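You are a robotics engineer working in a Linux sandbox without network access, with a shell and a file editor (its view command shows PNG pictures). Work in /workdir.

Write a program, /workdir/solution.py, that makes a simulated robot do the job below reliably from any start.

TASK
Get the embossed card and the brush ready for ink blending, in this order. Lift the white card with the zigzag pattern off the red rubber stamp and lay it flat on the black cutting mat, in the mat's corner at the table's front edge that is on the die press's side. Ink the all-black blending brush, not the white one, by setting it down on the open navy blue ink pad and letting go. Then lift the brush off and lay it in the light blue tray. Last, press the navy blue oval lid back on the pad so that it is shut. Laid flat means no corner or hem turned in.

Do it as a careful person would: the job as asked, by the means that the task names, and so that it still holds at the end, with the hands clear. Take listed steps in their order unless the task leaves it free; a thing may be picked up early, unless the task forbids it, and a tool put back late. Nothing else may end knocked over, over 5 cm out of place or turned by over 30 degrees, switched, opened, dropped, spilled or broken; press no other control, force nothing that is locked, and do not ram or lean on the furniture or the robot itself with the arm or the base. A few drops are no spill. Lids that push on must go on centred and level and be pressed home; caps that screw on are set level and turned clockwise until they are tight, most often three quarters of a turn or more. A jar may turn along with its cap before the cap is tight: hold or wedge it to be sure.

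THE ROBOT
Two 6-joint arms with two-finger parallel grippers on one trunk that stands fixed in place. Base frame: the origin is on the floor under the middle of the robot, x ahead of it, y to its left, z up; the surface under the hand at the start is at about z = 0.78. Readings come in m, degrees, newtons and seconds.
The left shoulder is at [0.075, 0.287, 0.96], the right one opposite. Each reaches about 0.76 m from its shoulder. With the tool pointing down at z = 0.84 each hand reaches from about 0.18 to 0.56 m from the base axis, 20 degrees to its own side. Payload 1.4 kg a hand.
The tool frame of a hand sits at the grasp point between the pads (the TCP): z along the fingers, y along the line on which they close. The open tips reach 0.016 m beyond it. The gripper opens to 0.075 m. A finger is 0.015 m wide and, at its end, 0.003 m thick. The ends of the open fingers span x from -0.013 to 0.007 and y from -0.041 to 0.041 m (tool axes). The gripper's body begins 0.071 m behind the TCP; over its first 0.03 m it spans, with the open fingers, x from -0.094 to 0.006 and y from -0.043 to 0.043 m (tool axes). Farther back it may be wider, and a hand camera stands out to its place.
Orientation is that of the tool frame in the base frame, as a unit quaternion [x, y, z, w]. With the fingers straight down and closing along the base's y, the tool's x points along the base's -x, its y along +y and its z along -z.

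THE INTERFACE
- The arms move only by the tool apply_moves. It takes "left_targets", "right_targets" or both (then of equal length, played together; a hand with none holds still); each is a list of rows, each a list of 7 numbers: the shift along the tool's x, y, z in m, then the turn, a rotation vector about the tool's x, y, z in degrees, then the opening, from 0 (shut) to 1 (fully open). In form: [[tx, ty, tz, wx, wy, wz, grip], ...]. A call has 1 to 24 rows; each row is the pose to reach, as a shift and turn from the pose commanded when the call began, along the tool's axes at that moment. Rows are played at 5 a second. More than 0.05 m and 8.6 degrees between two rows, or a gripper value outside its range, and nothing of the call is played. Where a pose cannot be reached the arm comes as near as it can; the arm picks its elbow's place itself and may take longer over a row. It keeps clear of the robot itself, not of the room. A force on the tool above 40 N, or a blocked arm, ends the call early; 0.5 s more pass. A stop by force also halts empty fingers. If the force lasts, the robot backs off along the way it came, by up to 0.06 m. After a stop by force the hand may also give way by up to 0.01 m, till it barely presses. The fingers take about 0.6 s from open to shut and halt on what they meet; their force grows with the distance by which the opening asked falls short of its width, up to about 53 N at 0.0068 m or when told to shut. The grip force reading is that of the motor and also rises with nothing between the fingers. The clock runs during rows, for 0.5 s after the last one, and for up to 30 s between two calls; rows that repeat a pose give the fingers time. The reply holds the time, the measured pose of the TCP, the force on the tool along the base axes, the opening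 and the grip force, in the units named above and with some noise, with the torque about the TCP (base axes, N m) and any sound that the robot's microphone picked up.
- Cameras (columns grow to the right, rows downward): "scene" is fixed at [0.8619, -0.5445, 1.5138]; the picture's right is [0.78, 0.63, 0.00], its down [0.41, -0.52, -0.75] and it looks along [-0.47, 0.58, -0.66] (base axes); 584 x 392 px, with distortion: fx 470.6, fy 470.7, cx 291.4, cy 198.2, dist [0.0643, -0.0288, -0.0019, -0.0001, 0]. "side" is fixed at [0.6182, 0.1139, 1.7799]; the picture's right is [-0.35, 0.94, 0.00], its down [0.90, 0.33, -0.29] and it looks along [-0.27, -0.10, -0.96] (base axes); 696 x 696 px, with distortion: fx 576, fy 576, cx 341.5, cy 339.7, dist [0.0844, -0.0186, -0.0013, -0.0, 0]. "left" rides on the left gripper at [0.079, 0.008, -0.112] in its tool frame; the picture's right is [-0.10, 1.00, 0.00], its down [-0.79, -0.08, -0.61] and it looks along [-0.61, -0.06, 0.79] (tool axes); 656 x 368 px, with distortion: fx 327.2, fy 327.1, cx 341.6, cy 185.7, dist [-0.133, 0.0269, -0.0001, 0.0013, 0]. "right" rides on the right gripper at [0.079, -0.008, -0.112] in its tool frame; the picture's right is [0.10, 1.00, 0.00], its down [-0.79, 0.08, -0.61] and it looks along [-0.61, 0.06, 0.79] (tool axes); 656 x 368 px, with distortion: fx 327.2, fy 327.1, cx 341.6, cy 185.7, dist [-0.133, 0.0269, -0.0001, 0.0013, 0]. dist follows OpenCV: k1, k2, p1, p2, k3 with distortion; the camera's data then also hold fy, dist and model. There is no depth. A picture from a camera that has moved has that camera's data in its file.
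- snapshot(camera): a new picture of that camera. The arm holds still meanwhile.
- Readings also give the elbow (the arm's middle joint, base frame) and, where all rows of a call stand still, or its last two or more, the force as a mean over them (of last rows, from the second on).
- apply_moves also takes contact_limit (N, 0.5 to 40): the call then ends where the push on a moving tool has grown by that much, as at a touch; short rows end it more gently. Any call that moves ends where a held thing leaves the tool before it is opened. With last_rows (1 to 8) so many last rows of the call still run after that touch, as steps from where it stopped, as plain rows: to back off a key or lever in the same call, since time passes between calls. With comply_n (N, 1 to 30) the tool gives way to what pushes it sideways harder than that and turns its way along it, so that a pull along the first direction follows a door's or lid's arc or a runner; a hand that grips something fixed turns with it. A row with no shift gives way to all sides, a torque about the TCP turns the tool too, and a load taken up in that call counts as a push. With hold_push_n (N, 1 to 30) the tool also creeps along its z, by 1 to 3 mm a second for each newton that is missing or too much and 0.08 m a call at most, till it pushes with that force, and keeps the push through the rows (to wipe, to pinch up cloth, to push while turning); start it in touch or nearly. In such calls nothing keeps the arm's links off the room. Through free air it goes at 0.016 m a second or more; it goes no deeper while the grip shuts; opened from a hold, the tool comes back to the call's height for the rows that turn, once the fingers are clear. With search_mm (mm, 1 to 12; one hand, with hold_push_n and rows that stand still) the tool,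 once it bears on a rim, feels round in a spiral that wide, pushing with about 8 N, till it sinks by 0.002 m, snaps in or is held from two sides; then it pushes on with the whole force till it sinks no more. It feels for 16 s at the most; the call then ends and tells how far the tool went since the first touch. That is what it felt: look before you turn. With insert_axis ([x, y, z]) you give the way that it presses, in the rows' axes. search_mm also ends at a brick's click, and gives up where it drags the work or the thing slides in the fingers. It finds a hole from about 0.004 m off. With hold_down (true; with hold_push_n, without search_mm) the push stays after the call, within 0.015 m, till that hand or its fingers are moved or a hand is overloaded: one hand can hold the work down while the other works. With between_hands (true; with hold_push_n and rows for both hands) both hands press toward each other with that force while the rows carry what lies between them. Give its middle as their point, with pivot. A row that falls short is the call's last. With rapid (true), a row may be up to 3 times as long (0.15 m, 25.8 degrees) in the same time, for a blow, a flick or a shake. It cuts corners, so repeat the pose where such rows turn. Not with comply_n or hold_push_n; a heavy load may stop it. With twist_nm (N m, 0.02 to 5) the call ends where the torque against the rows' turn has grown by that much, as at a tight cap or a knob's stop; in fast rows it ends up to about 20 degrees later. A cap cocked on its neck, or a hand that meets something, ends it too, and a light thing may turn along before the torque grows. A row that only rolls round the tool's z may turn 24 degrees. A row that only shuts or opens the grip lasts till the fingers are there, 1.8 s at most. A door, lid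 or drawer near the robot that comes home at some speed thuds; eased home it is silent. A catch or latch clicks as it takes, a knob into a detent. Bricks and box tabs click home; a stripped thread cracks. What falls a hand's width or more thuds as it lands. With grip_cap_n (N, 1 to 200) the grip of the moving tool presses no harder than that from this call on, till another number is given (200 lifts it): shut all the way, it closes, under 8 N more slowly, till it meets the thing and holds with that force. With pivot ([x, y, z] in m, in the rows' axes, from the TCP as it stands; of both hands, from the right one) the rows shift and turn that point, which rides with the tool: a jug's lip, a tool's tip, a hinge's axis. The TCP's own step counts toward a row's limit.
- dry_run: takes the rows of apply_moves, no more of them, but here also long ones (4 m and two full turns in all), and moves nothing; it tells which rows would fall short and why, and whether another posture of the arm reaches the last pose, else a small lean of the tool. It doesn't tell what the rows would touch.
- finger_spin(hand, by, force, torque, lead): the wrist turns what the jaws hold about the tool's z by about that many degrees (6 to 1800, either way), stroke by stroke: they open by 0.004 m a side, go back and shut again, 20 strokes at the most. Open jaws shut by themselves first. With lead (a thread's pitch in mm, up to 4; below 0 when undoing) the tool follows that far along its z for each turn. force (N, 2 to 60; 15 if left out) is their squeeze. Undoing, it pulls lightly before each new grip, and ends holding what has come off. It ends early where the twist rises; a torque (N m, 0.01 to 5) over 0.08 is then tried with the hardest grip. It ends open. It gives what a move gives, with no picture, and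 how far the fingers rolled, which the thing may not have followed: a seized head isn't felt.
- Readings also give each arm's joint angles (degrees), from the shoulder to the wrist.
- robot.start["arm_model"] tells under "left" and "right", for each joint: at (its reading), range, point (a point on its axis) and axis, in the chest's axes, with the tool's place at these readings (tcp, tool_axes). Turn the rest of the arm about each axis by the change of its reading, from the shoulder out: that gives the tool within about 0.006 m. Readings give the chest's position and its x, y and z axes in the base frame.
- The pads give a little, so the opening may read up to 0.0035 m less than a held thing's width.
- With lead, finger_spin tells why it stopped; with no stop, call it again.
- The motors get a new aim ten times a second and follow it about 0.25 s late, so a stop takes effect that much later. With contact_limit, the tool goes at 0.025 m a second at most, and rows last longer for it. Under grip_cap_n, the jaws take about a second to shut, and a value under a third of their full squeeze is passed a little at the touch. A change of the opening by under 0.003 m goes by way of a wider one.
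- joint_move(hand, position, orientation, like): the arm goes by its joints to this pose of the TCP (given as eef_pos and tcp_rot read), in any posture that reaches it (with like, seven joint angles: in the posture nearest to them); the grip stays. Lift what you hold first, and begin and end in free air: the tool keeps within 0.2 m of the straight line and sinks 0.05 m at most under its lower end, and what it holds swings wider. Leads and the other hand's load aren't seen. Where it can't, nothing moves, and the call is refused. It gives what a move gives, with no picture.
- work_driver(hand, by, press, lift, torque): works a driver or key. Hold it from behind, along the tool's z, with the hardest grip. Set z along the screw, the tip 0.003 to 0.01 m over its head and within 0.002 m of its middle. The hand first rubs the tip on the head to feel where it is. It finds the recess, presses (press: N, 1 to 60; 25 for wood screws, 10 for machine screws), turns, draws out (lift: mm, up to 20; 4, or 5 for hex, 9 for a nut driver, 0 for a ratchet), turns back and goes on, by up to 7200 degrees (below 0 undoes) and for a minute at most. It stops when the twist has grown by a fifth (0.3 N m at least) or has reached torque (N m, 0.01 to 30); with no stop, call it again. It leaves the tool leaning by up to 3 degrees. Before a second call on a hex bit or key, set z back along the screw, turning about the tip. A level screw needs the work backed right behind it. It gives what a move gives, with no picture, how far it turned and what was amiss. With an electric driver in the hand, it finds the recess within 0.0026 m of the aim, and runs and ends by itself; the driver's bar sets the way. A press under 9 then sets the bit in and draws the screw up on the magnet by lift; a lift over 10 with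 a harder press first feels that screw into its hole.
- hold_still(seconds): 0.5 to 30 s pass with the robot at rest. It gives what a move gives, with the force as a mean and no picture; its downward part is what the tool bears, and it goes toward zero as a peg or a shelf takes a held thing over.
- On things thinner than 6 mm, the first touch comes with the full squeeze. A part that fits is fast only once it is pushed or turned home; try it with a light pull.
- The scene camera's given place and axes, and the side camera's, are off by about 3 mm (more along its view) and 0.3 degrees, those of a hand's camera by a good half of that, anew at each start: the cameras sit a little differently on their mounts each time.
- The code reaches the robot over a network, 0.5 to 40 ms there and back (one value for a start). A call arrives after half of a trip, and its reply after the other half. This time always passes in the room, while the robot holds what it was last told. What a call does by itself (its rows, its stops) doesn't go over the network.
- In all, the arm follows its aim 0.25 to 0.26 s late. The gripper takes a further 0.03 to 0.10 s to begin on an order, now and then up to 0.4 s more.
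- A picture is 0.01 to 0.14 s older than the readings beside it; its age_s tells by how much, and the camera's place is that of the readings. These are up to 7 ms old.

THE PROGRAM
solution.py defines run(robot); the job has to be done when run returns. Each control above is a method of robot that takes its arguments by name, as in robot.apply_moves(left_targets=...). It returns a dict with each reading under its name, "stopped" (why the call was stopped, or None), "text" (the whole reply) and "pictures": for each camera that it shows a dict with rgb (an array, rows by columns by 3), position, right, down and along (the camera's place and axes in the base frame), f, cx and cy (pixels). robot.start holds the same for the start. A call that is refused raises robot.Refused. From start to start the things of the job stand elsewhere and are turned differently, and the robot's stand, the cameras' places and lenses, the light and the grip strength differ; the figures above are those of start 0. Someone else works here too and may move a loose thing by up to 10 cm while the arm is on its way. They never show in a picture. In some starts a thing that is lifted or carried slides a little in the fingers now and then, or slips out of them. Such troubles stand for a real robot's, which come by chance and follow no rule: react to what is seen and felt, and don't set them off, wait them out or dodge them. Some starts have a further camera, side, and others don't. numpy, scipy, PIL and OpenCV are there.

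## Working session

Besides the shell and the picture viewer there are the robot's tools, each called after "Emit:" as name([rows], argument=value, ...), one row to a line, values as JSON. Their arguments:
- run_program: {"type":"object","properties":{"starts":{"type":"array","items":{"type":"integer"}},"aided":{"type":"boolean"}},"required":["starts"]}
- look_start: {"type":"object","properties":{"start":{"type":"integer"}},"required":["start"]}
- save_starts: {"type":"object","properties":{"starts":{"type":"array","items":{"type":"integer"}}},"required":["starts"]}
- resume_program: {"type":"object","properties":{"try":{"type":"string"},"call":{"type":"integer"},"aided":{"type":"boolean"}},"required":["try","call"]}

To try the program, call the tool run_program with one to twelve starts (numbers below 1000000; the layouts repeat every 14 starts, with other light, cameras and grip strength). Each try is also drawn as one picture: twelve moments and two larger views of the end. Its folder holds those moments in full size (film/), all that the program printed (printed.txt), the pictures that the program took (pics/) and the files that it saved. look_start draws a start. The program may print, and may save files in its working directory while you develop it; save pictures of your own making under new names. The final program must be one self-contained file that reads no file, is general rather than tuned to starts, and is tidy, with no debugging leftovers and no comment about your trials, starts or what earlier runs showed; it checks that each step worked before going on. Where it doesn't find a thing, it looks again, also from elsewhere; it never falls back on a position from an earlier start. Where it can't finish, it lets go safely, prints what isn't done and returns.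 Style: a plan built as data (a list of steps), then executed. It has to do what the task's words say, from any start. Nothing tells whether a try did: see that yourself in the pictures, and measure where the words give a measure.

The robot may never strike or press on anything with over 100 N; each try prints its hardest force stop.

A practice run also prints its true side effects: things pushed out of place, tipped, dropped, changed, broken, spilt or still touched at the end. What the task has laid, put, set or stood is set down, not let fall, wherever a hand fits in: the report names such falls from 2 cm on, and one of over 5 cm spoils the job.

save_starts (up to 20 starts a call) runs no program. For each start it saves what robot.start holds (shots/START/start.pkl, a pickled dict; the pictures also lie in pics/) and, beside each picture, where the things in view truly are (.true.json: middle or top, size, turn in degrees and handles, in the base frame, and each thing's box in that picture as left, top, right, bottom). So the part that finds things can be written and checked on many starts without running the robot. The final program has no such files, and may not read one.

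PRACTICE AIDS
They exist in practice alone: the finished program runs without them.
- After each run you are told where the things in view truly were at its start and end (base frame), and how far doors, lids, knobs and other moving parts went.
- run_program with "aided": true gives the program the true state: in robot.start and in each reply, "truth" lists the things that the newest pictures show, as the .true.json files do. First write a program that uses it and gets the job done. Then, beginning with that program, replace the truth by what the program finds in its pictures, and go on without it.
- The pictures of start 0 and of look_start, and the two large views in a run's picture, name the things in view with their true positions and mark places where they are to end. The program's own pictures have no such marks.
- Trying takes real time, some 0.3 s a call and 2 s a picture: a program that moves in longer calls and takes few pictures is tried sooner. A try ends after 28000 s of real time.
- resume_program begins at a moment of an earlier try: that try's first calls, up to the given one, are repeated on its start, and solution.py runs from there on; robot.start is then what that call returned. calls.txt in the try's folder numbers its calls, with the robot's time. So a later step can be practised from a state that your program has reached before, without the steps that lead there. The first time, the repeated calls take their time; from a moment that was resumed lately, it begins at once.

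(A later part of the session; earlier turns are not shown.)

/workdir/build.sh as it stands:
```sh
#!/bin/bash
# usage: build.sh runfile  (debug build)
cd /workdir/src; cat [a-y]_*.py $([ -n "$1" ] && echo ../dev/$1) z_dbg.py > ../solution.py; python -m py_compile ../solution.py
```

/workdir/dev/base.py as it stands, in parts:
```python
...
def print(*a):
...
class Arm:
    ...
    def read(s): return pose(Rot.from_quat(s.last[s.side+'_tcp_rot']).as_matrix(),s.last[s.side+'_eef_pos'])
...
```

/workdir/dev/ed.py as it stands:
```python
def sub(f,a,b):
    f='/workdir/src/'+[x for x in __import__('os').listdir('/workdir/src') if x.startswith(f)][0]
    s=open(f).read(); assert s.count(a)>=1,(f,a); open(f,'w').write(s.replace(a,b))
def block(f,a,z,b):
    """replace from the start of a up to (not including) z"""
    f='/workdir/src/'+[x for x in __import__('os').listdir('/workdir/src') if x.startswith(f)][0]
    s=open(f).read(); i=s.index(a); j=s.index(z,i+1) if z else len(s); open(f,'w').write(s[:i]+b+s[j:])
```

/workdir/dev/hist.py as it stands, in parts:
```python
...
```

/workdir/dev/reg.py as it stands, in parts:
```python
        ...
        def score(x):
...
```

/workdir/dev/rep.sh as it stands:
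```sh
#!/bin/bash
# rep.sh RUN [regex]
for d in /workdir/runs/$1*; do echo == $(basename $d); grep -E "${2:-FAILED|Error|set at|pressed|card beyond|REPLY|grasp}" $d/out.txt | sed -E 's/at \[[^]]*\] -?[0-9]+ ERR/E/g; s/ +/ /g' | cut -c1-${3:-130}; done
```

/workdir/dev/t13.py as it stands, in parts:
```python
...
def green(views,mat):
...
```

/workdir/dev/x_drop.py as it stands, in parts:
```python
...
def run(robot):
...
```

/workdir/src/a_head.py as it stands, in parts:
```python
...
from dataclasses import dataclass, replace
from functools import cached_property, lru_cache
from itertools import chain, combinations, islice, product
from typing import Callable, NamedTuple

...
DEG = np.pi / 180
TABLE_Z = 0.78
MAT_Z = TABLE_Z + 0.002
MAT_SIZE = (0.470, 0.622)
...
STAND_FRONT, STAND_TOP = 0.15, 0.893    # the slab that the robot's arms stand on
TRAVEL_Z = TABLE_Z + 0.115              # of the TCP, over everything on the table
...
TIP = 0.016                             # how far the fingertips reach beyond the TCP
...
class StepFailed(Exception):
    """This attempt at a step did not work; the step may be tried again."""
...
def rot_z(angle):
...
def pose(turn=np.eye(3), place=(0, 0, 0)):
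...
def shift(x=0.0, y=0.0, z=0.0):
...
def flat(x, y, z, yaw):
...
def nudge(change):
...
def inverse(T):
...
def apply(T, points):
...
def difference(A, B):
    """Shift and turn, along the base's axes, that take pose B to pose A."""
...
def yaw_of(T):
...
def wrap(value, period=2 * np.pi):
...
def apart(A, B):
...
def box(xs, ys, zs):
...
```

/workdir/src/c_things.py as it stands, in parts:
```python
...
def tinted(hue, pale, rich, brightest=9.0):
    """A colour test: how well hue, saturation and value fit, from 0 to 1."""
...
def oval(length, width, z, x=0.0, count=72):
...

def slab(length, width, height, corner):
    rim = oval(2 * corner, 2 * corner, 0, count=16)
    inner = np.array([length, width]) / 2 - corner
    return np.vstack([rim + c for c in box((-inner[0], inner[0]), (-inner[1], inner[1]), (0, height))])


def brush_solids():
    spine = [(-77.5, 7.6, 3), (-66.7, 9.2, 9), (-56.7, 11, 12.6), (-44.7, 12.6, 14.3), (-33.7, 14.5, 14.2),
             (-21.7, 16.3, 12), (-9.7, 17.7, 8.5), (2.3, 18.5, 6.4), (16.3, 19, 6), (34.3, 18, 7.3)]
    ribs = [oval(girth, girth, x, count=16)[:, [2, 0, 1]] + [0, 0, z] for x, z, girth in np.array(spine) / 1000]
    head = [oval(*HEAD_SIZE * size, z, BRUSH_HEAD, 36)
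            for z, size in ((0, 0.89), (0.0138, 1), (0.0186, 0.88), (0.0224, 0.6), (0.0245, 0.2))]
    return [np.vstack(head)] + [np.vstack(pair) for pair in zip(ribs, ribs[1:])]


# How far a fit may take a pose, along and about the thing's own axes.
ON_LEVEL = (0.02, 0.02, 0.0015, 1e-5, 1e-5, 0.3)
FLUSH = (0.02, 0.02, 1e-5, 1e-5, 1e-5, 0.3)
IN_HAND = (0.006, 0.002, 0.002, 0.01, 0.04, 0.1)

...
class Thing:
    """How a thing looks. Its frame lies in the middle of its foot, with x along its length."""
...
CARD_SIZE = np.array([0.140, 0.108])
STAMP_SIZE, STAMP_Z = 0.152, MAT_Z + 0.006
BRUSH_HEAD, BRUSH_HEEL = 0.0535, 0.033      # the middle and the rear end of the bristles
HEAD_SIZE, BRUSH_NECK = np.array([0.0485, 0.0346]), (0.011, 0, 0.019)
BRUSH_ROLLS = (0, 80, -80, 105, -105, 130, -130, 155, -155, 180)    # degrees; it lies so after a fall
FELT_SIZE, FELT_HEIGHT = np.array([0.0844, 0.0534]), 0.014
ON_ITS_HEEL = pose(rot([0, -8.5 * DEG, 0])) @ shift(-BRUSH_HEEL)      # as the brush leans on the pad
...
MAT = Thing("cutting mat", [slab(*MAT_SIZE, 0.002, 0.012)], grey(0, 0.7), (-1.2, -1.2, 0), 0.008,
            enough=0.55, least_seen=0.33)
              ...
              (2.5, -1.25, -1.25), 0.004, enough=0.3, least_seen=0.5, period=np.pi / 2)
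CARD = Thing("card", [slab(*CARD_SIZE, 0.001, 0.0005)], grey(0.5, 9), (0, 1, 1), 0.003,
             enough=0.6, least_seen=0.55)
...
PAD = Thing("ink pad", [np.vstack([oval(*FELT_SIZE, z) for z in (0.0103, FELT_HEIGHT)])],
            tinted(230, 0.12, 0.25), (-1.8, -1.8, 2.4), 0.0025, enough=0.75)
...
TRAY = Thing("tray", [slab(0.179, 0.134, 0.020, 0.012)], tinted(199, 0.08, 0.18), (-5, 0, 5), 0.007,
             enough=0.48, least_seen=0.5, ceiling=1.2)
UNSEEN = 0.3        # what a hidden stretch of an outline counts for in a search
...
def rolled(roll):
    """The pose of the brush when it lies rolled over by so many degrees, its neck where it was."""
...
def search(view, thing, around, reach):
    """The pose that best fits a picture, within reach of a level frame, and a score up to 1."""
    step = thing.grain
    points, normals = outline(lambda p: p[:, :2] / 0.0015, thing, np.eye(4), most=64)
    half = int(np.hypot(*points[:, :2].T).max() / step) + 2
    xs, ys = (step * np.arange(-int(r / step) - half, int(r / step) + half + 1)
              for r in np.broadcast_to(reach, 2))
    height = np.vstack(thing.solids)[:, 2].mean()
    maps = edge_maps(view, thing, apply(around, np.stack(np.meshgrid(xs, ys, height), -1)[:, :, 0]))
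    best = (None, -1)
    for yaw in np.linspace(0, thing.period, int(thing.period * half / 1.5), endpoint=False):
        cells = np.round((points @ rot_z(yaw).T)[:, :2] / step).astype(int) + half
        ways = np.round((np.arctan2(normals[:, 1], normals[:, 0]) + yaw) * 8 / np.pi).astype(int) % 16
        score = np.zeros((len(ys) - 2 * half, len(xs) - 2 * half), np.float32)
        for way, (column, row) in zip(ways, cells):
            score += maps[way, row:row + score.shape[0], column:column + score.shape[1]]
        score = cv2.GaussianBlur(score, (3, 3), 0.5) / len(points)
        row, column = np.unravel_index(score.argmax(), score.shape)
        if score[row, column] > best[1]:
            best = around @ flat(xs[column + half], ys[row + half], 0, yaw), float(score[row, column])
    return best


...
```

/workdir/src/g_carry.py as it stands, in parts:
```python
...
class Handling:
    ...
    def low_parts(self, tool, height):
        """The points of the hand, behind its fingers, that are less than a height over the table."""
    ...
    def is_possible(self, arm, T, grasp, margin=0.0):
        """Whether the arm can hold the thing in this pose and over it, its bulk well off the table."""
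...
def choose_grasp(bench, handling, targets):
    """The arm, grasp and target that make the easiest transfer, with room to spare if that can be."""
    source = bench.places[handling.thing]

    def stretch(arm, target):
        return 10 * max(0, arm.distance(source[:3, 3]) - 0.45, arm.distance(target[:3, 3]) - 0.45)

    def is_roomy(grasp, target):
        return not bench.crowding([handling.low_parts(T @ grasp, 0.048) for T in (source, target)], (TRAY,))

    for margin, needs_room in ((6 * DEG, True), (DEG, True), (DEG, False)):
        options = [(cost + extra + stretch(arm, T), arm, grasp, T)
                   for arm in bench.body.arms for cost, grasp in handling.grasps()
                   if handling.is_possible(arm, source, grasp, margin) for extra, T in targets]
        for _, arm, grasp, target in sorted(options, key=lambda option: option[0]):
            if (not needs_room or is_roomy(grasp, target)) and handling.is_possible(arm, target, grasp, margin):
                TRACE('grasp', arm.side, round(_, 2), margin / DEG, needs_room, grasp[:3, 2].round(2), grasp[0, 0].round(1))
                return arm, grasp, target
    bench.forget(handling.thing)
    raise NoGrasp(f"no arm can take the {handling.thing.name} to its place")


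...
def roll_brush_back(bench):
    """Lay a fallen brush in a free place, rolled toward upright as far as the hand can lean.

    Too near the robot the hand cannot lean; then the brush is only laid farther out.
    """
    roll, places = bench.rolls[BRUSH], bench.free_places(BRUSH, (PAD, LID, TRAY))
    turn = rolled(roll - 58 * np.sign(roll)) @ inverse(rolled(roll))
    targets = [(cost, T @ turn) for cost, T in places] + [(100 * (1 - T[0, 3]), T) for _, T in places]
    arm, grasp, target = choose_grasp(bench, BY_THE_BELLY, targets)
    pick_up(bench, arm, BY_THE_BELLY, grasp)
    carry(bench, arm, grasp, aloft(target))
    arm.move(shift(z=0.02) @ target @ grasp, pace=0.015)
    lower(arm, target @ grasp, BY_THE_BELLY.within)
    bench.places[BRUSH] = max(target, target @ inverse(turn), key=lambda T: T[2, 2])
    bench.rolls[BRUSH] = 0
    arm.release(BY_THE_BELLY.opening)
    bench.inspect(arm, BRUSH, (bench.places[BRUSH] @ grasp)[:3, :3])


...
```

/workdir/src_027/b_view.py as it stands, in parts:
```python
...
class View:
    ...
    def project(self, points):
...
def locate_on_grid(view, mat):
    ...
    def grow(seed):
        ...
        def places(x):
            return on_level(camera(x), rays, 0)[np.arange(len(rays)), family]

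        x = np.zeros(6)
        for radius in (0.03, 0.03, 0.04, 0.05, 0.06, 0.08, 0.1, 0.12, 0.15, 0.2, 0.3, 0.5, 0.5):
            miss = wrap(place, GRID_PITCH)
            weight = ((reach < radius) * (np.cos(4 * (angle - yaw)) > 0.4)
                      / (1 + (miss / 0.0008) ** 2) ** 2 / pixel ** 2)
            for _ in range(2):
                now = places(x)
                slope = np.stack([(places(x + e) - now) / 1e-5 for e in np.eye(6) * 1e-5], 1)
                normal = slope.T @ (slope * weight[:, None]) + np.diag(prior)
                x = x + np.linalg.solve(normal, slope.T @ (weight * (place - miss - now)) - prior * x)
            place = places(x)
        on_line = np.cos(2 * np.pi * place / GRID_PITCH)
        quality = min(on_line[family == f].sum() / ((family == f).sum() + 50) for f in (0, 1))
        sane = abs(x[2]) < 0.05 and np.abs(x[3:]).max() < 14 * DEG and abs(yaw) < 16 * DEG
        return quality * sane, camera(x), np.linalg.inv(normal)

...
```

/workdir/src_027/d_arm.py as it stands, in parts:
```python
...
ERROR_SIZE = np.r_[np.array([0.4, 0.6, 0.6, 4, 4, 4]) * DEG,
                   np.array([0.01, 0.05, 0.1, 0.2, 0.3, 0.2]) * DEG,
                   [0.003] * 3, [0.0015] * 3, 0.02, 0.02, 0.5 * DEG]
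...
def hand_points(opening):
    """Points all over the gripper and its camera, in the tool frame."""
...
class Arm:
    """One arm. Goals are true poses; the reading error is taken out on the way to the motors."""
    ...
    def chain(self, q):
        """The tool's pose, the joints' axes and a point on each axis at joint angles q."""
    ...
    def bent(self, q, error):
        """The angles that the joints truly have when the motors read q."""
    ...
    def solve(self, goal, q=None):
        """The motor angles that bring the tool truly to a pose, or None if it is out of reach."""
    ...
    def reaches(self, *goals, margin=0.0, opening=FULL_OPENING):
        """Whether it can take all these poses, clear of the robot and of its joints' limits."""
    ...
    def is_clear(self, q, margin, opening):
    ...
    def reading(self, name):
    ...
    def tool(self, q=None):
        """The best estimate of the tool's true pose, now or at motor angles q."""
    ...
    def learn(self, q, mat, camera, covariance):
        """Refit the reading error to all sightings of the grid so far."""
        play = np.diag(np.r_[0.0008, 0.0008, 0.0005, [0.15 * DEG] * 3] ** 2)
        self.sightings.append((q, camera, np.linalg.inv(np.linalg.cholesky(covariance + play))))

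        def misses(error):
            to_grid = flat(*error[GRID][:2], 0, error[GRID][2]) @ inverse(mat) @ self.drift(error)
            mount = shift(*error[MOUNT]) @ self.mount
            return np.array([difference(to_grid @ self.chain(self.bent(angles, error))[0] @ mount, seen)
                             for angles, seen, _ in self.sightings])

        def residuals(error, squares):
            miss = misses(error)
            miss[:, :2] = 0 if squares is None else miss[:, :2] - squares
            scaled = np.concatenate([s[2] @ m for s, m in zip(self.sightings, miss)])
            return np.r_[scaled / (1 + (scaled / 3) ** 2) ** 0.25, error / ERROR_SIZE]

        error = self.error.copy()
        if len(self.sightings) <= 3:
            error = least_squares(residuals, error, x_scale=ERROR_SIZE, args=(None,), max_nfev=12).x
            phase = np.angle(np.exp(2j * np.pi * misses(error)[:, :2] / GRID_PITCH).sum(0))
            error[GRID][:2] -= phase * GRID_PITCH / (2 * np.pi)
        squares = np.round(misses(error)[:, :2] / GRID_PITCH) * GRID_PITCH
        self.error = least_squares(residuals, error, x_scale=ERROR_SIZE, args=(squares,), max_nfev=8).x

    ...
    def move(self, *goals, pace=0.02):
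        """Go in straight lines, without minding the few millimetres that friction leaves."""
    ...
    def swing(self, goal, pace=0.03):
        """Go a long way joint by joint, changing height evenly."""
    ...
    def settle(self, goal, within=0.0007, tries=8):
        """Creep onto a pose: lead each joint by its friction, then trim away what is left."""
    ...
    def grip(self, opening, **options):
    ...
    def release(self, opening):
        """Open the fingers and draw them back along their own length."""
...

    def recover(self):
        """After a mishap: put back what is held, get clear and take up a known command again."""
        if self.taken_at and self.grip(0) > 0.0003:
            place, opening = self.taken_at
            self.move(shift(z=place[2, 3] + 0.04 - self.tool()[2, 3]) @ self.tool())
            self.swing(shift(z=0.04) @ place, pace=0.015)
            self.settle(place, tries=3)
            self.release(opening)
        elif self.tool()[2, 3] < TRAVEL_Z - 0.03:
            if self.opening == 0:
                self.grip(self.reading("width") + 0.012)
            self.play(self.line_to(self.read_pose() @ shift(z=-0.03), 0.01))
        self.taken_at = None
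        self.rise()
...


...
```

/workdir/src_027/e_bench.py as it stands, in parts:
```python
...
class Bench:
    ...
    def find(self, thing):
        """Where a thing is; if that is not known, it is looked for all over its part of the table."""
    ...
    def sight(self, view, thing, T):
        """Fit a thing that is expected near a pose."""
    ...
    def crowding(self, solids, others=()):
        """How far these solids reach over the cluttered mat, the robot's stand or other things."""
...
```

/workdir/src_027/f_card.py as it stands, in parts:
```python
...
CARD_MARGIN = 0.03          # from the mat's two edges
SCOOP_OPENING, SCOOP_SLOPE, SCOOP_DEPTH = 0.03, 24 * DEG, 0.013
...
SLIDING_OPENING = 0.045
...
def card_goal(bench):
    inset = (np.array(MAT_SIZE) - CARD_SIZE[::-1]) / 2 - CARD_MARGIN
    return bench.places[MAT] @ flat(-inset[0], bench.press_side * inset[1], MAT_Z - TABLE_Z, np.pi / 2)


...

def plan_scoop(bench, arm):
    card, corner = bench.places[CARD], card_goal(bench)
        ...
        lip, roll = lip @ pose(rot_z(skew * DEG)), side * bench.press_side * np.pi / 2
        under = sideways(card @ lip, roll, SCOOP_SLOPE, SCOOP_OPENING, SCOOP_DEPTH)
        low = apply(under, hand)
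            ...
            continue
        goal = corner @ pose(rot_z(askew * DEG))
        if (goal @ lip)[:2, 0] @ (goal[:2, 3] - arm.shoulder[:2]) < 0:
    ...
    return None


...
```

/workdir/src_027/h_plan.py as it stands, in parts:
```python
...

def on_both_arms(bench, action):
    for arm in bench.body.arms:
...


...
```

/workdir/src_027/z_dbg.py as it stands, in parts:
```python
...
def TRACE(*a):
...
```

```bash
cd /workdir/dev; ./rep.sh 028 'pressed' 90; python hist.py 028_start6 | grep -v tray | cut -c1-80| head -40; grep -B6 -A12 -m1 'left the tool' ../runs/028_start7/out.txt | sed -E 's/ +/ /g' | cut -c1-150; grep -n 'grasp [lr]' ../runs/028_start6/out.txt
```

```text
== 028_start1
[285] pressed E [-5.1 -4.1 3.7] -0.2 tilt 0/0 E [-7.2 -4.7 1.6] 3.4 tilt 0/0
== 028_start10
[302] pressed E [-3.1 -0.6 1.7] 1.8 tilt 0/0 E [-5.2 -1.6 -1.4] -0.8 tilt 0/0
== 028_start13
[222] pressed E [1.6 2.9 0.8] -0.3 tilt 0/0 E [0.5 4. 0.2] -0.6 tilt 0/0
== 028_start2
[328] pressed E [-5.4 -8.4 2.3] 0.5 tilt 0/0 E [-6.2 -6.6 2.6] 1.2 tilt 0/0
== 028_start6
[678] pressed E [-1.4 7.8 0.7] -0.2 tilt 0/7 E [-6. 9.8 2.2] 1.0 tilt 0/0
[760] pressed E [-0.7 9. 3.6] 0.1 tilt 0/0 E [-1.1 8.4 2.2] -0.5 tilt 0/0
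== 028_start7
[432] pressed E [ 0.3 1.7 -0.1] 0.8 tilt 0/0 E [0.6 2. 0.2] -0.7 tilt 0/0
v004_scene blending brush [0.256, 0.149, 0.792] 39.0 0 hand 
v004_scene ink pad [0.37, -0.126, 0.787] -96.0 0 hand 
v004_scene ink pad lid [0.26, -0.1, 0.786] -90.0 0 hand 
v066_right blending brush [0.253, 0.041, 0.792] -20.0 179 hand [ 0.5  -0.33  0.9
v114_left blending brush [0.407, 0.118, 0.792] -19.0 179 hand [0.39 0.13 0.89]
v145_left blending brush [0.366, 0.125, 0.792] -24.0 179 hand [0.32 0.11 0.9 ]
v178_left blending brush [0.365, 0.117, 0.792] -27.0 179 hand [0.31 0.11 0.89]
v208_left blending brush [0.365, 0.11, 0.792] -30.0 179 hand [0.31 0.1  0.89]
v241_left blending brush [0.363, 0.102, 0.792] -33.0 179 hand [0.31 0.1  0.89]
v274_left blending brush [0.362, 0.094, 0.792] -36.0 179 hand [0.31 0.09 0.89]
v304_left blending brush [0.362, 0.084, 0.792] -38.0 179 hand [0.31 0.09 0.89]
v332_left blending brush [0.361, 0.074, 0.792] -41.0 179 hand [0.31 0.08 0.89]
v361_left blending brush [0.362, 0.067, 0.792] -45.0 179 hand [0.31 0.07 0.89]
v391_left blending brush [0.369, 0.066, 0.792] -48.0 137 hand [0.31 0.07 0.89]
v423_left blending brush [0.371, 0.064, 0.793] -44.0 77 hand [0.31 0.07 0.89]
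v453_left blending brush [0.372, 0.059, 0.792] -42.0 0 hand [0.31 0.06 0.89]
v465_right blending brush [0.351, 0.143, 0.792] -26.0 0 hand [0.38 0.06 0.82]
v498_left blending brush [0.291, -0.08, 0.827] -95.0 0 hand [ 0.29 -0.09  0.85]
v502_left blending brush [0.371, -0.098, 0.81] -96.0 8 hand [ 0.37 -0.1   0.83]
v506_left blending brush [0.373, -0.099, 0.804] -95.0 8 hand [ 0.37 -0.1   0.82]
v541_right blending brush [0.302, -0.238, 0.793] -123.0 77 hand [ 0.27 -0.4   0.
v563_right blending brush [0.254, -0.324, 0.828] -131.0 77 hand [ 0.26 -0.3   0.
v567_right blending brush [0.302, -0.386, 0.808] -132.0 77 hand [ 0.31 -0.36  0.
v570_right blending brush [0.302, -0.386, 0.797] -132.0 77 hand [ 0.31 -0.36  0.
v598_right ink pad lid [0.292, -0.128, 0.82] -96.0 1 hand [ 0.29 -0.12  0.83]
v612_right ink pad [0.353, -0.124, 0.787] -102.0 0 hand [ 0.37 -0.15  0.89]
v612_right ink pad lid [0.344, -0.124, 0.795] -105.0 15 hand [ 0.37 -0.15  0.89]
v630_right ink pad [0.298, -0.116, 0.812] -86.0 1 hand [ 0.29 -0.11  0.83]
v630_right ink pad lid [0.291, -0.119, 0.82] -87.0 13 hand [ 0.29 -0.11  0.83]
v633_right ink pad [0.293, -0.112, 0.787] -90.0 0 hand [ 0.45 -0.12  0.84]
v633_right ink pad lid [0.449, -0.129, 0.825] -90.0 14 hand [ 0.45 -0.12  0.84]
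v636_right ink pad lid [0.372, -0.116, 0.818] -84.0 12 hand [ 0.37 -0.11  0.83]
v643_right ink pad lid [0.294, -0.113, 0.808] -83.0 13 hand [ 0.29 -0.1   0.82]
v647_right ink pad lid [0.292, -0.114, 0.799] -83.0 13 hand [ 0.29 -0.1   0.81]
v659_right ink pad [0.298, -0.113, 0.787] -90.0 0 hand [ 0.29 -0.12  0.89]
v659_right ink pad lid [0.293, -0.112, 0.795] -87.0 8 hand [ 0.29 -0.12  0.89]
v699_right ink pad lid [0.371, -0.106, 0.825] -87.0 6 hand [ 0.37 -0.1   0.84]
v703_right ink pad lid [0.296, -0.116, 0.805] -87.0 5 hand [ 0.3  -0.11  0.82]
v730_right ink pad lid [0.298, -0.114, 0.798] -87.0 5 hand [ 0.3  -0.11  0.81]
v743_right ink pad lid [0.297, -0.114, 0.794] -91.0 0 hand [ 0.3  -0.13  0.89]
[141] settle 1 [0.3562 0.1311 0.8028] [ 1.1 -1.3 0.9] [ 1.4 -1.7 1.8] [-3.5, 1.2, 2.0]
[145] settle 3 [0.3562 0.1311 0.7968] [ 1.5 0.2 -4.1] [ 3.6 -0.2 -8.1] [-3.7, 2.2, 9.4]
[146] settle 0 [0.3562 0.1311 0.7999] [ 1. 0. -2.1] [ 0.7 0.2 -2.1] [0.4, 2.4, 2.9]
[147] width 0.0135
[148] settle 0 [0.3562 0.1311 0.8088] [ 0.9 -0.8 2.1] [ 0.6 -0.5 2.1] [-0.3, 0.3, -2.8]
[149] settle 0 [0.3562 0.1311 0.8328] [ 1.1 -0.2 0.7] [0. 0. 0.] [-0.3, -0.1, -2.1]
[152] REPLY 220.2 ['heard: thud', 'stopped in row 15 (left hand): the held thing left the tool; the commanded pose is now the measured one']
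[152] FAILED the left arm stopped: stopped in row 15 (left hand): the held thing left the tool; the commanded pose is now the measured one
[157] STEP set the black 225.6
[157] grasp left 3.0 6.0 True [ 0. 0.5 -0.87] 1.0
[159] look left [0.3096 0.2057 0.8937]
[159] fit black brush 180 0.89 1.0 at [0.35 0.111 0.78 ] -156 ERR [ 1.2 -6. -1. ] 1.3 tilt 0/77
[164] settle 2 [0.3647 0.1225 0.8168] [ 1.4 -0.3 0.7] [ 3.7 -0.5 5.1] [-3.2, 0.9, -0.9]
[165] look left [0.3633 0.1228 0.8161]
[165] fit black brush 180 0.67 0.6 at [0.344 0.12 0.78 ] -172 ERR [-1.7 -2.1 0. ] -4.1 tilt 0/137
[168] settle 2 [0.3615 0.1268 0.8098] [ 0.6 -0.6 0.8] [ 1.2 -0.8 3.1] [-3.0, -0.2, -0.7]
[170] settle 1 [0.3615 0.1268 0.8028] [ 1.5 -0.8 0.7] [ 2. -1.1 1.3] [-2.3, -0.4, 1.5]
[174] settle 3 [0.3615 0.1268 0.7968] [ 1.8 0.5 -4.4] [ 4.7 0.7 -8.3] [-5.3, 4.3, 11.0]
[175] settle 0 [0.3615 0.1268 0.8002] [ 0.8 -0.4 -2.3] [ 0.5 -0.3 -2.3] [1.5, 1.7, -0.3]
23:[25] grasp left 2.82 6.0 True [ 0.    0.34 -0.94] -1.0
46:[63] grasp right 0.3 6.0 True [ 0.  0. -1.] -1.0
65:[85] grasp left 60.63 6.0 True [-0.17  0.   -0.98] -1.0
83:[114] grasp left 2.7 6.0 True [ 0.    0.34 -0.94] -1.0
102:[145] grasp left 2.3 6.0 True [ 0.    0.34 -0.94] -1.0
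121:[178] grasp left 2.3 6.0 True [ 0.    0.34 -0.94] -1.0
142:[208] grasp left 2.3 6.0 True [ 0.    0.34 -0.94] -1.0
161:[241] grasp left 2.3 6.0 True [ 0.    0.34 -0.94] -1.0
180:[274] grasp left 2.3 6.0 True [ 0.    0.34 -0.94] -1.0
199:[304] grasp left 2.3 6.0 True [ 0.    0.34 -0.94] -1.0
220:[332] grasp left 2.3 6.0 True [ 0.    0.34 -0.94] -1.0
239:[361] grasp left 2.3 6.0 True [ 0.    0.34 -0.94] -1.0
258:[391] grasp left 2.3 6.0 True [ 0.    0.34 -0.94] -1.0
280:[423] grasp left 2.3 6.0 True [ 0.    0.34 -0.94] -1.0
299:[453] grasp right 0.29 6.0 True [ 0.  0. -1.] 1.0
312:[467] grasp right 0.31 6.0 True [ 0.  0. -1.] 1.0
322:[471] grasp left 1.79 6.0 True [ 0.12  0.12 -0.98] -1.0
354:[512] grasp right 0.0 6.0 True [ 0.  0. -1.] 1.0
371:[539] grasp right 0.0 6.0 True [ 0.  0. -1.] 1.0
378:[543] grasp right 0.0 6.0 True [ 0.  0. -1.] 1.0
410:[576] grasp right 0.3 6.0 True [ 0.  0. -1.] -1.0
430:[610] grasp right 0.3 6.0 True [ 0.  0. -1.] -1.0
484:[681] grasp right 0.3 6.0 True [ 0.  0. -1.] -1.0
```

```bash
cd /workdir/dev; cat > e11.py <<'E'
from ed import *
sub('g_','''    turn = rolled(roll - 58 * np.sign(roll)) @ inverse(rolled(roll))
''','''    by = 43 if roll == 180 else 58 * np.sign(roll)      # onto the next side that the head can rest on
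    turn = rolled(roll - by) @ inverse(rolled(roll))
''')
block('d_','    def recover','        elif self.tool()[2, 3] < TRAVEL_Z - 0.03','''    def put_back(self):
        """Set what is held down where it was taken; if the way there is barred, let go low down."""
        place, opening = self.taken_at
        try:
            self.move(shift(z=place[2, 3] + 0.035 - self.tool()[2, 3]) @ self.tool())
            self.swing(shift(z=0.035) @ place, pace=0.015)
            self.settle(place, tries=3)
        finally:
            self.release(opening)

    def recover(self):
        """After a mishap: let go of what is held, get clear and take up a known command again."""
        if self.taken_at and self.grip(0) > 0.0003:
            self.put_back()
''')
E
python e11.py; cd ..; cat > final.sh <<'E'
#!/bin/bash
cd /workdir/src; cat [a-h]_*.py | grep -v 'TRACE(' | python -c "import sys; print(sys.stdin.read().rstrip())" > ../${1:-solution.py}; python -m py_compile ../${1:-solution.py}
E
chmod +x final.sh; ./final.sh dev/final.py; wc dev/final.py; awk 'length>104 {print FILENAME":"FNR": "length": "$0}' src/[a-h]_*.py | grep -v 'TRACE(' | cut -c5-; awk 'length>100' dev/final.py | wc -l
cat > dev/lint.py <<'E'
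import ast,sys,collections,re
src=open(sys.argv[1]).read(); tree=ast.parse(src)
words=collections.Counter()
for n in ast.walk(tree):
    if isinstance(n,ast.Name) and isinstance(n.ctx,ast.Load): words[n.id]+=1
    if isinstance(n,ast.Attribute) and isinstance(n.ctx,ast.Load): words[n.attr]+=1
for n in ast.walk(tree):
    if isinstance(n,(ast.FunctionDef,ast.ClassDef)) and not words[n.name] and not n.name.startswith('__'): print('unused def',n.name)
    if isinstance(n,ast.alias) and not words[n.asname or n.name]: print('unused import',n.name)
    if isinstance(n,ast.Attribute) and isinstance(n.ctx,ast.Store) and not words[n.attr]: print('unused attr',n.attr)
    if isinstance(n,ast.Name) and isinstance(n.ctx,ast.Store) and not words[n.id] and n.id!='_': print('unused name',n.id)
    if isinstance(n,ast.FunctionDef):
        L={m.id for m in ast.walk(n) if isinstance(m,ast.Name) and isinstance(m.ctx,ast.Load)}
        S={m.id for m in ast.walk(n) if isinstance(m,ast.Name) and isinstance(m.ctx,ast.Store)}|{a.arg for a in n.args.args}
        if S-L-{'_','self'}: print(n.name,'unused local',S-L-{'_','self'})
import builtins
D={m.id for m in ast.walk(tree) if isinstance(m,ast.Name) and isinstance(m.ctx,ast.Store)}|{m.arg for m in ast.walk(tree) if isinstance(m,ast.arg)}|{m.name for m in ast.walk(tree) if isinstance(m,(ast.FunctionDef,ast.ClassDef,ast.ExceptHandler))}|{m.asname or m.name for m in ast.walk(tree) if isinstance(m,ast.alias)}
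print('undefined',{m.id for m in ast.walk(tree) if isinstance(m,ast.Name)}-D-set(dir(builtins)))
E
python dev/lint.py dev/final.py
```

```text
 1676  9795 79556 dev/final.py
c_things.py:30: 107:     spine = [(-77.5, 7.6, 3), (-66.7, 9.2, 9), (-56.7, 11, 12.6), (-44.7, 12.6, 14.3), (-33.7, 14.5, 14.2),
c_things.py:32: 112:     ribs = [oval(girth, girth, x, count=16)[:, [2, 0, 1]] + [0, 0, z] for x, z, girth in np.array(spine) / 1000]
c_things.py:88: 106: LID_RING = Thing("lid's white ring", [oval(0.0908, 0.0598, LID_HEIGHT)], NAVY, (3, 3, 0), 0, is_line=True)
c_things.py:124: 105:             part, normal = (along - ends[i]) / lengths[i], np.array([run[i, 1], -run[i, 0]]) / lengths[i]
c_things.py:223: 105:             return np.concatenate([((view.project(apply(T @ nudge(x), points)) - found) * normals).sum(1)
c_things.py:238: 105:     """Fit the brush at each roll. Some have like outlines, but upright its head's glossy back glints."""
c_things.py:239: 106:     fits = {roll: fit([view], shape(BRUSH, roll), T, reaches)._replace(roll=roll) for roll in BRUSH_ROLLS}
e_bench.py:27: 105:         self.doubted = set()        # things that a close look did not find where they were thought to be
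e_bench.py:96: 110:         sightings = (self.sight(view, thing, T) for T, score in finds if score > UNSEEN + 0.23 * thing.enough)
e_bench.py:173: 106:         if matched > 0.5:       # the grid leaves a shift by whole squares open; the mat's edges settle it
e_bench.py:193: 110:             areas[side] = max(areas[side], ndimage.binary_opening(free & (like > 0.5), np.ones((3, 3))).sum())
f_card.py:43: 108:             (60, flat(end * CARD_SIZE[0] / 2, edge * (CARD_SIZE[1] / 2 - 0.028), 0, (end + 1) * np.pi / 2))]
f_card.py:45: 120:     for (_, lip), skew, side, askew in sorted(options, key=lambda o: o[0][0] + abs(o[1]) - 20 * o[2] + 1.5 * abs(o[3])):
f_card.py:59: 110:         if arm.reaches(shift(*pull) @ under, shift(*pull) @ before, laid, laid @ shift(z=-0.035), margin=DEG):
f_card.py:98: 105:         start, end = (pose(a, apply(T, touch) - a @ [0.005, 0, TIP]) for a, T in zip(axes, (here, goal)))
g_carry.py:79: 109:             for askew, cost in ((27, 0), (15, 1), (37, 1.5), (4, 2)) for sign in (1, -1) for end in (0, 180)]
g_carry.py:94: 108:         return not bench.crowding([handling.low_parts(T @ grasp, 0.048) for T in (source, target)], (TRAY,))
g_carry.py:101: 112:             if (not needs_room or is_roomy(grasp, target)) and handling.is_possible(arm, target, grasp, margin):
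g_carry.py:185: 107:         ranked = sorted(targets(bench), key=lambda t: t[0] + 10 * abs(wrap(yaw_of(t[1]) - yaw_of(target))))
g_carry.py:221: 105:     """Pick a thing up, set it down on a base and let go. Gives the arm and its picture of the result."""
58
undefined set()
```

```bash
cd /workdir; awk 'length>100 && length<=104 {print FILENAME":"FNR": "$0}' src/[a-h]_*.py | grep -v 'TRACE(' | sed -E 's/^src\/(.)[a-z_.]*/\1/'
```

```text
b:46:             table = self.rgb[rows, columns][(spots[:, 0] > STAND_FRONT) & (np.hypot(*spots.T) < 0.95)]
b:141:                 x = x + np.linalg.solve(normal, slope.T @ (weight * (place - miss - now)) - prior * x)
c:26:     return np.vstack([rim + c for c in box((-inner[0], inner[0]), (-inner[1], inner[1]), (0, height))])
c:50:     contrast: tuple         # weights of log red, green and blue: the sum drops by 1 at a clear outline
c:70: BRUSH_ROLLS = (0, 80, -80, 105, -105, 130, -130, 155, -155, 180)    # degrees; it lies so after a fall
c:72: ON_ITS_HEEL = pose(rot([0, -8.5 * DEG, 0])) @ shift(-BRUSH_HEEL)      # as the brush leans on the pad
c:73: LID_HEIGHT, LID_SEAT = 0.012, 0.008         # the seat is the height of its foot when loose on the pad
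c:79: STAMP = Thing("rubber stamp", [slab(STAMP_SIZE, STAMP_SIZE, 0.006, 0.002)], tinted(12, 0.15, 0.3, 0.62),
c:83: BRUSH = Thing("black brush", brush_solids(), grey(0, 0.4), (0.3, 0.3, -2.4), 0.0025, period=2 * np.pi)
c:138:     layers = np.dstack([like, level, free * steep * (spots[..., 0] > STAND_FRONT)]).astype(np.float32)
c:161:         ways = np.round((np.arctan2(normals[:, 1], normals[:, 0]) + yaw) * 8 / np.pi).astype(int) % 16
c:168:             best = around @ flat(xs[column + half], ys[row + half], 0, yaw), float(score[row, column])
d:120:         return all(q is not None and self.is_clear(q, margin, opening) for q in map(self.solve, goals))
d:144:         return pose(Rotation.from_quat(self.reading("tcp_rot")).as_matrix(), self.reading("eef_pos"))
d:168:                             [-0.03, -0.04, -0.04], [0, -0.04, 0], [-0.03, 0.04, -0.04], [0, 0.04, 0],
d:179:         """A picture from the hand; where it shows the mat's grid, the error model learns from it."""
d:204:             return np.array([difference(to_grid @ self.chain(self.bent(angles, error))[0] @ mount, seen)
d:219:         self.error = least_squares(residuals, error, x_scale=ERROR_SIZE, args=(squares,), max_nfev=8).x
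d:238:                 raise StepFailed(f"the {self.side} arm stopped: {reply['stopped'] or 'out of reach'}")
d:365:                 hand=self.side, position=self.reading("eef_pos"), orientation=self.reading("tcp_rot"),
e:4:     """The pose with these tool axes, at this height, from which the hand's camera sees a spot well."""
e:76:         """Where a thing is; if that is not known, it is looked for all over its part of the table."""
e:145:         """Go and measure a thing from close by, trying other sides if need be. Gives the picture."""
f:14:     return bench.places[MAT] @ flat(-inset[0], bench.press_side * inset[1], MAT_Z - TABLE_Z, np.pi / 2)
f:23:     """The hand on its side, pointing along the x of `lip`, its lower fingertip there at height z."""
f:42:     lips = [(0, flat(end * (CARD_SIZE[0] / 2 - 0.028), edge * CARD_SIZE[1] / 2, 0, -edge * np.pi / 2)),
f:44:     options = product(lips, (0, 10, -10, 20, -20, 30, -30), (1, -1), (0, 10, -10, 25, -25, 50, -50, 90))
f:101:             arm.opening, bench.places[thing] = SLIDING_OPENING, flat(*goal[:3, 3], yaw_of(here) + turn)
f:124:     felt = -0.004 - arm.settle(hand(-0.010, -0.004), 0.001, tries=3)[2]     # where the mat really is
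g:28:         """The points of the hand, behind its fingers, that are less than a height over the table."""
g:34:         """Whether the arm can hold the thing in this pose and over it, its bulk well off the table."""
g:69:     """Poses, with costs, that put the bristles on the felt's middle and the handle along the pad."""
g:72:         T = bench.find(PAD) @ flat(0, 0, FELT_HEIGHT, (askew + end) * DEG) @ shift(0.004) @ ON_ITS_HEEL
g:87:     """The arm, grasp and target that make the easiest transfer, with room to spare if that can be."""
g:145:     """Take the held thing level and low to a pose, turning the way the wrist can and off the mat."""
g:202:     """Come straight down on a pose, and do it over if the joints' friction leads the hand astray."""
g:251:     by = 43 if roll == 180 else 58 * np.sign(roll)      # onto the next side that the head can rest on
g:253:     targets = [(cost, T @ turn) for cost, T in places] + [(100 * (1 - T[0, 3]), T) for _, T in places]
```

```bash
cd /workdir/dev; cp -r ../src ../src_028; cat > e12.py <<'E'
from ed import *
sub('b_','''            table = self.rgb[rows, columns][(spots[:, 0] > STAND_FRONT) & (np.hypot(*spots.T) < 0.95)]
''','''            on_table = (spots[:, 0] > STAND_FRONT) & (np.hypot(*spots.T) < 0.95)
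            table = self.rgb[rows, columns][on_table]
''')
sub('b_','''                x = x + np.linalg.solve(normal, slope.T @ (weight * (place - miss - now)) - prior * x)
''','''                pull = slope.T @ (weight * (place - miss - now)) - prior * x
                x = x + np.linalg.solve(normal, pull)
''')
block('c_','def slab','# How far a fit','''def slab(length, width, height, corner):
    rim = oval(2 * corner, 2 * corner, 0, count=16)
    x, y = length / 2 - corner, width / 2 - corner
    return np.vstack([rim + centre for centre in box((-x, x), (-y, y), (0, height))])


def brush_solids():
    """The head, then the handle piece by piece: each rib of it is (x, z, girth) in millimetres."""
    spine = [(-77.5, 7.6, 3), (-66.7, 9.2, 9), (-56.7, 11, 12.6), (-44.7, 12.6, 14.3),
             (-33.7, 14.5, 14.2), (-21.7, 16.3, 12), (-9.7, 17.7, 8.5), (2.3, 18.5, 6.4),
             (16.3, 19, 6), (34.3, 18, 7.3)]
    ribs = [oval(girth, girth, x, count=16)[:, [2, 0, 1]] + [0, 0, z]
            for x, z, girth in np.array(spine) / 1000]
    head = [oval(*HEAD_SIZE * size, z, BRUSH_HEAD, 36)
            for z, size in ((0, 0.89), (0.0138, 1), (0.0186, 0.88), (0.0224, 0.6), (0.0245, 0.2))]
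    return [np.vstack(head)] + [np.vstack(pair) for pair in zip(ribs, ribs[1:])]


''')
sub('c_','# weights of log red, green and blue: the sum drops by 1 at a clear outline','# weights of log red, green, blue: their sum drops by 1 at the outline')
sub('c_','180)    # degrees; it lies so after a fall','180)    # degrees, as after a fall')
sub('c_','shift(-BRUSH_HEEL)      # as the brush leans on the pad','shift(-BRUSH_HEEL)   # as it leans on the pad')
sub('c_','0.008         # the seat is the height of its foot when loose on the pad','0.008         # the seat: the height of its foot, loose on the pad')
block('c_','STAMP = Thing','CARD = Thing','''STAMP = Thing("rubber stamp", [slab(STAMP_SIZE, STAMP_SIZE, 0.006, 0.002)],
              tinted(12, 0.15, 0.3, 0.62), (2.5, -1.25, -1.25), 0.004,
              enough=0.3, least_seen=0.5, period=np.pi / 2)
''')
sub('c_','0.0025, period=2 * np.pi)','0.0025,\n              period=2 * np.pi)')
sub('c_','(3, 3, 0), 0, is_line=True)','(3, 3, 0), 0,\n                 is_line=True)')
sub('c_','''            part, normal = (along - ends[i]) / lengths[i], np.array([run[i, 1], -run[i, 0]]) / lengths[i]
''','''            part = (along - ends[i]) / lengths[i]
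            normal = np.array([run[i, 1], -run[i, 0]]) / lengths[i]
''')
sub('c_','''    layers = np.dstack([like, level, free * steep * (spots[..., 0] > STAND_FRONT)]).astype(np.float32)
''','''    layers = np.float32(np.dstack([like, level, free * steep * (spots[..., 0] > STAND_FRONT)]))
''')
sub('c_','''        ways = np.round((np.arctan2(normals[:, 1], normals[:, 0]) + yaw) * 8 / np.pi).astype(int) % 16
''','''        ways = np.round((outward + yaw) * 8 / np.pi).astype(int) % 16
''')
sub('c_','''    best = (None, -1)
''','''    outward, best = np.arctan2(normals[:, 1], normals[:, 0]), (None, -1)
''')
sub('c_','0, yaw), float(score[row, column])','0, yaw), score[row, column]')
sub('c_','''            return np.concatenate([((view.project(apply(T @ nudge(x), points)) - found) * normals).sum(1)
                                   for view, (points, normals, found, _, _) in zip(views, matches)])
''','''            return np.concatenate([
                ((view.project(apply(T @ nudge(x), points)) - found) * normals).sum(1)
                for view, (points, normals, found, _, _) in zip(views, matches)])
''')
sub('c_','''"""Fit the brush at each roll. Some have like outlines, but upright its head's glossy back glints."""''','''"""Fit the brush at each roll. Some look alike, but upright its head's glossy back glints."""''')
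sub('c_','._replace(roll=roll) for roll in BRUSH_ROLLS}','._replace(roll=roll)\n            for roll in BRUSH_ROLLS}')
sub('d_','self.is_clear(q, margin, opening) for q in map','self.is_clear(q, margin, opening)\n                   for q in map')
sub('d_','''        return pose(Rotation.from_quat(self.reading("tcp_rot")).as_matrix(), self.reading("eef_pos"))
''','''        turn = Rotation.from_quat(self.reading("tcp_rot")).as_matrix()
        return pose(turn, self.reading("eef_pos"))
''')
sub('d_','''[-0.03, 0.04, -0.04], [0, 0.04, 0],
                            [-0.03, 0, -0.13]''','''[-0.03, 0.04, -0.04],
                            [0, 0.04, 0], [-0.03, 0, -0.13]''')
sub('d_',"where it shows the mat's grid, the error model learns from it.","if it shows the mat's grid, the error model learns from it.")
sub('d_','''            return np.array([difference(to_grid @ self.chain(self.bent(angles, error))[0] @ mount, seen)
                             for angles, seen, _ in self.sightings])
''','''            return np.array([
                difference(to_grid @ self.chain(self.bent(angles, error))[0] @ mount, seen)
                for angles, seen, _ in self.sightings])
''')
sub('d_','''        error = self.error.copy()
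        if len(self.sightings) <= 3:
            error = least_squares(residuals, error, x_scale=ERROR_SIZE, args=(None,), max_nfev=12).x
''','''        refit = partial(least_squares, residuals, x_scale=ERROR_SIZE)
        error = self.error.copy()
        if len(self.sightings) <= 3:
            error = refit(error, args=(None,), max_nfev=12).x
''')
sub('d_','least_squares(residuals, error, x_scale=ERROR_SIZE, args=(squares,)','refit(error, args=(squares,)')
sub('a_','cached_property, lru_cache','cached_property, lru_cache, partial')
sub('d_','''                raise StepFailed(f"the {self.side} arm stopped: {reply['stopped'] or 'out of reach'}")
''','''                why = reply["stopped"] or "out of reach"
                raise StepFailed(f"the {self.side} arm did not get there ({why})")
''')
sub('d_','''position=self.reading("eef_pos"), orientation=self.reading("tcp_rot"),
                like=''','''position=self.reading("eef_pos"),
                orientation=self.reading("tcp_rot"), like=''')
sub('e_',"The pose with these tool axes, at this height, from which the hand's camera sees a spot well.","The pose with these tool axes and height from which the hand's camera sees a spot well.")
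sub('e_',"# things that a close look did not find where they were thought to be","# things that a close look did not find where expected")
sub('e_',"Where a thing is; if that is not known, it is looked for all over its part of the table.","Where a thing is; if that is not known, its part of the table is searched.")
sub('e_',"Go and measure a thing from close by, trying other sides if need be. Gives the picture.","Go and measure a thing from close by, from other sides if need be. Gives the picture.")
sub('e_','''        sightings = (self.sight(view, thing, T) for T, score in finds if score > UNSEEN + 0.23 * thing.enough)
''','''        promising = UNSEEN + 0.23 * thing.enough
        sightings = (self.sight(view, thing, T) for T, score in finds if score > promising)
''')
sub('e_',"       # the grid leaves a shift by whole squares open; the mat's edges settle it","   # the grid leaves a shift by whole squares open; the edges settle it")
sub('e_','''            areas[side] = max(areas[side], ndimage.binary_opening(free & (like > 0.5), np.ones((3, 3))).sum())
''','''            green = ndimage.binary_opening(free & (like > 0.5), np.ones((3, 3)))
            areas[side] = max(areas[side], green.sum())
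''')
sub('f_','''    inset = (np.array(MAT_SIZE) - CARD_SIZE[::-1]) / 2 - CARD_MARGIN
    return bench.places[MAT] @ flat(-inset[0], bench.press_side * inset[1], MAT_Z - TABLE_Z, np.pi / 2)
''','''    x, y = (np.array(MAT_SIZE) - CARD_SIZE[::-1]) / 2 - CARD_MARGIN
    return bench.places[MAT] @ flat(-x, bench.press_side * y, MAT_Z - TABLE_Z, np.pi / 2)
''')
sub('f_',"The hand on its side, pointing along the x of `lip`, its lower fingertip there at height z.","The hand on its side, pointing along the lip's x, its lower fingertip there at height z.")
block('f_','def plan_scoop','        under = sideways','''def ways_to_scoop(toward):
    """Lips beside the corner that lies toward this way of the card's frame, the best first.

    Each comes with the side that the hand lies on and how far askew the card would be laid.
    """
    end, edge = np.where(toward > 0, 1, -1)
    x, y = CARD_SIZE / 2
    lips = [(0, flat(end * (x - 0.028), edge * y, 0, -edge * np.pi / 2)),
            (60, flat(end * x, edge * (y - 0.028), 0, (end + 1) * np.pi / 2))]
    ways = [(cost + abs(skew) - 20 * side + 1.5 * abs(askew),
             lip @ pose(rot_z(skew * DEG)), side, askew * DEG)
            for cost, lip in lips for skew in (0, 10, -10, 20, -20, 30, -30)
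            for side in (1, -1) for askew in (0, 10, -10, 25, -25, 50, -50, 90)]
    return [way[1:] for way in sorted(ways, key=itemgetter(0))]


def plan_scoop(bench, arm):
    card, corner = bench.places[CARD], card_goal(bench)
    toward = np.r_[(corner - card)[:2, 3] / apart(corner, card), 0]
    hand = hand_points(SCOOP_OPENING)
    for lip, side, askew in ways_to_scoop(toward @ card[:3, :2]):
        roll = side * bench.press_side * np.pi / 2
''')
sub('a_','from typing','from operator import itemgetter\nfrom typing')
sub('f_','corner @ pose(rot_z(askew * DEG))','corner @ pose(rot_z(askew))')
sub('f_','''        if arm.reaches(shift(*pull) @ under, shift(*pull) @ before, laid, laid @ shift(z=-0.035), margin=DEG):
            TRACE('scoop plan', pull.round(3), skew, side, askew)''','''        if arm.reaches(shift(*pull) @ under, shift(*pull) @ before, laid, laid @ shift(z=-0.035),
                       margin=DEG):
            TRACE('scoop plan', pull.round(3), round(yaw_of(lip) / DEG), side, askew / DEG)''')
sub('f_','[0.005, 0, TIP]) for a, T in','[0.005, 0, TIP])\n                      for a, T in')
sub('f_','''            arm.opening, bench.places[thing] = SLIDING_OPENING, flat(*goal[:3, 3], yaw_of(here) + turn)
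''','''            arm.opening = SLIDING_OPENING
            bench.places[thing] = flat(*goal[:3, 3], yaw_of(here) + turn)
''')
sub('f_','[2]     # where the mat really is','[2]     # the mat\'s real height')
sub('g_',"The points of the hand, behind its fingers, that are less than a height over the table.","The points of the hand, behind its fingers, that are lower over the table than this.")
sub('g_',"Whether the arm can hold the thing in this pose and over it, its bulk well off the table.","Whether the arm can hold the thing in this pose and over it, well off the table.")
sub('g_',"Poses, with costs, that put the bristles on the felt's middle and the handle along the pad.","Poses, with costs, that put the bristles on the felt's middle, the handle along the pad.")
sub('g_','''        T = bench.find(PAD) @ flat(0, 0, FELT_HEIGHT, (askew + end) * DEG) @ shift(0.004) @ ON_ITS_HEEL
''','''        felt = bench.find(PAD) @ flat(0, 0, FELT_HEIGHT, (askew + end) * DEG)
        T = felt @ shift(0.004) @ ON_ITS_HEEL
''')
sub('g_','(4, 2)) for sign','(4, 2))\n            for sign')
sub('g_',"The arm, grasp and target that make the easiest transfer, with room to spare if that can be.","The arm, grasp and target that make the easiest transfer, with room to spare if possible.")
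sub('g_','''        return not bench.crowding([handling.low_parts(T @ grasp, 0.048) for T in (source, target)], (TRAY,))
''','''        low = [handling.low_parts(T @ grasp, 0.048) for T in (source, target)]
        return not bench.crowding(low, (TRAY,))
''')
sub('g_','''            if (not needs_room or is_roomy(grasp, target)) and handling.is_possible(arm, target, grasp, margin):
''','''            if needs_room and not is_roomy(grasp, target):
                continue
            if handling.is_possible(arm, target, grasp, margin):
''')
sub('g_','key=lambda option: option[0]','key=itemgetter(0)')
sub('g_',"Take the held thing level and low to a pose, turning the way the wrist can and off the mat.","Take the held thing low to a pose, keeping off the mat and turning as the wrist can.")
sub('g_','''        ranked = sorted(targets(bench), key=lambda t: t[0] + 10 * abs(wrap(yaw_of(t[1]) - yaw_of(target))))
''','''        ranked = sorted(((cost + 10 * abs(wrap(yaw_of(T) - yaw_of(target))), T)
                         for cost, T in targets(bench)), key=itemgetter(0))
''')
sub('g_',"Come straight down on a pose, and do it over if the joints' friction leads the hand astray.","Come straight down on a pose, and do it over if friction leads the hand astray.")
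sub('g_',"Pick a thing up, set it down on a base and let go. Gives the arm and its picture of the result.","Pick a thing up, set it on a base and let go. Gives the arm and a picture of the result.")
sub('g_',"      # onto the next side that the head can rest on","      # onto the next side that it can rest on")
sub('g_','''    targets = [(cost, T @ turn) for cost, T in places] + [(100 * (1 - T[0, 3]), T) for _, T in places]
''','''    targets = [(cost, T @ turn) for cost, T in places]
    targets += [(100 * (1 - T[0, 3]), T) for _, T in places]
''')
block('h_','def on_both_arms','def run','''def attempt(bench, aim, action, *arguments):
    """Run an action, and tell what went wrong if anything did. Gives whether it worked."""
    try:
        action(*arguments)
    except (StepFailed, bench.body.robot.Refused, np.linalg.LinAlgError, cv2.error) as trouble:
        print(f"Trying to {aim}: {trouble}")
        TRACE('FAILED', trouble)
        return False
    return True


def on_both_arms(bench, action):
    for arm in bench.body.arms:
        any(attempt(bench, f"get the {arm.side} hand clear", action, arm) for _ in range(2))


def carry_out(bench, step):
    for _ in range(step.attempts):
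        TRACE('STEP', step.aim, bench.body.readings['time_s'])
        if attempt(bench, step.aim, step.action, bench):
            return True
        on_both_arms(bench, Arm.recover)
    return False


''')
sub('h_','''        any(attempt(bench, f"get the {arm.side} hand clear", action, arm) for _ in range(2))
''','''        for _ in range(2):
            if attempt(bench, f"get the {arm.side} hand clear", action, arm):
                break
''')
E
python e12.py; cd ..; ./final.sh dev/final.py; python dev/lint.py dev/final.py; awk 'length>100' dev/final.py; grep -n -iE 'trial|start [0-9]|earlier|debug|todo|runs' dev/final.py; ./build.sh
```

```text
undefined set()
```

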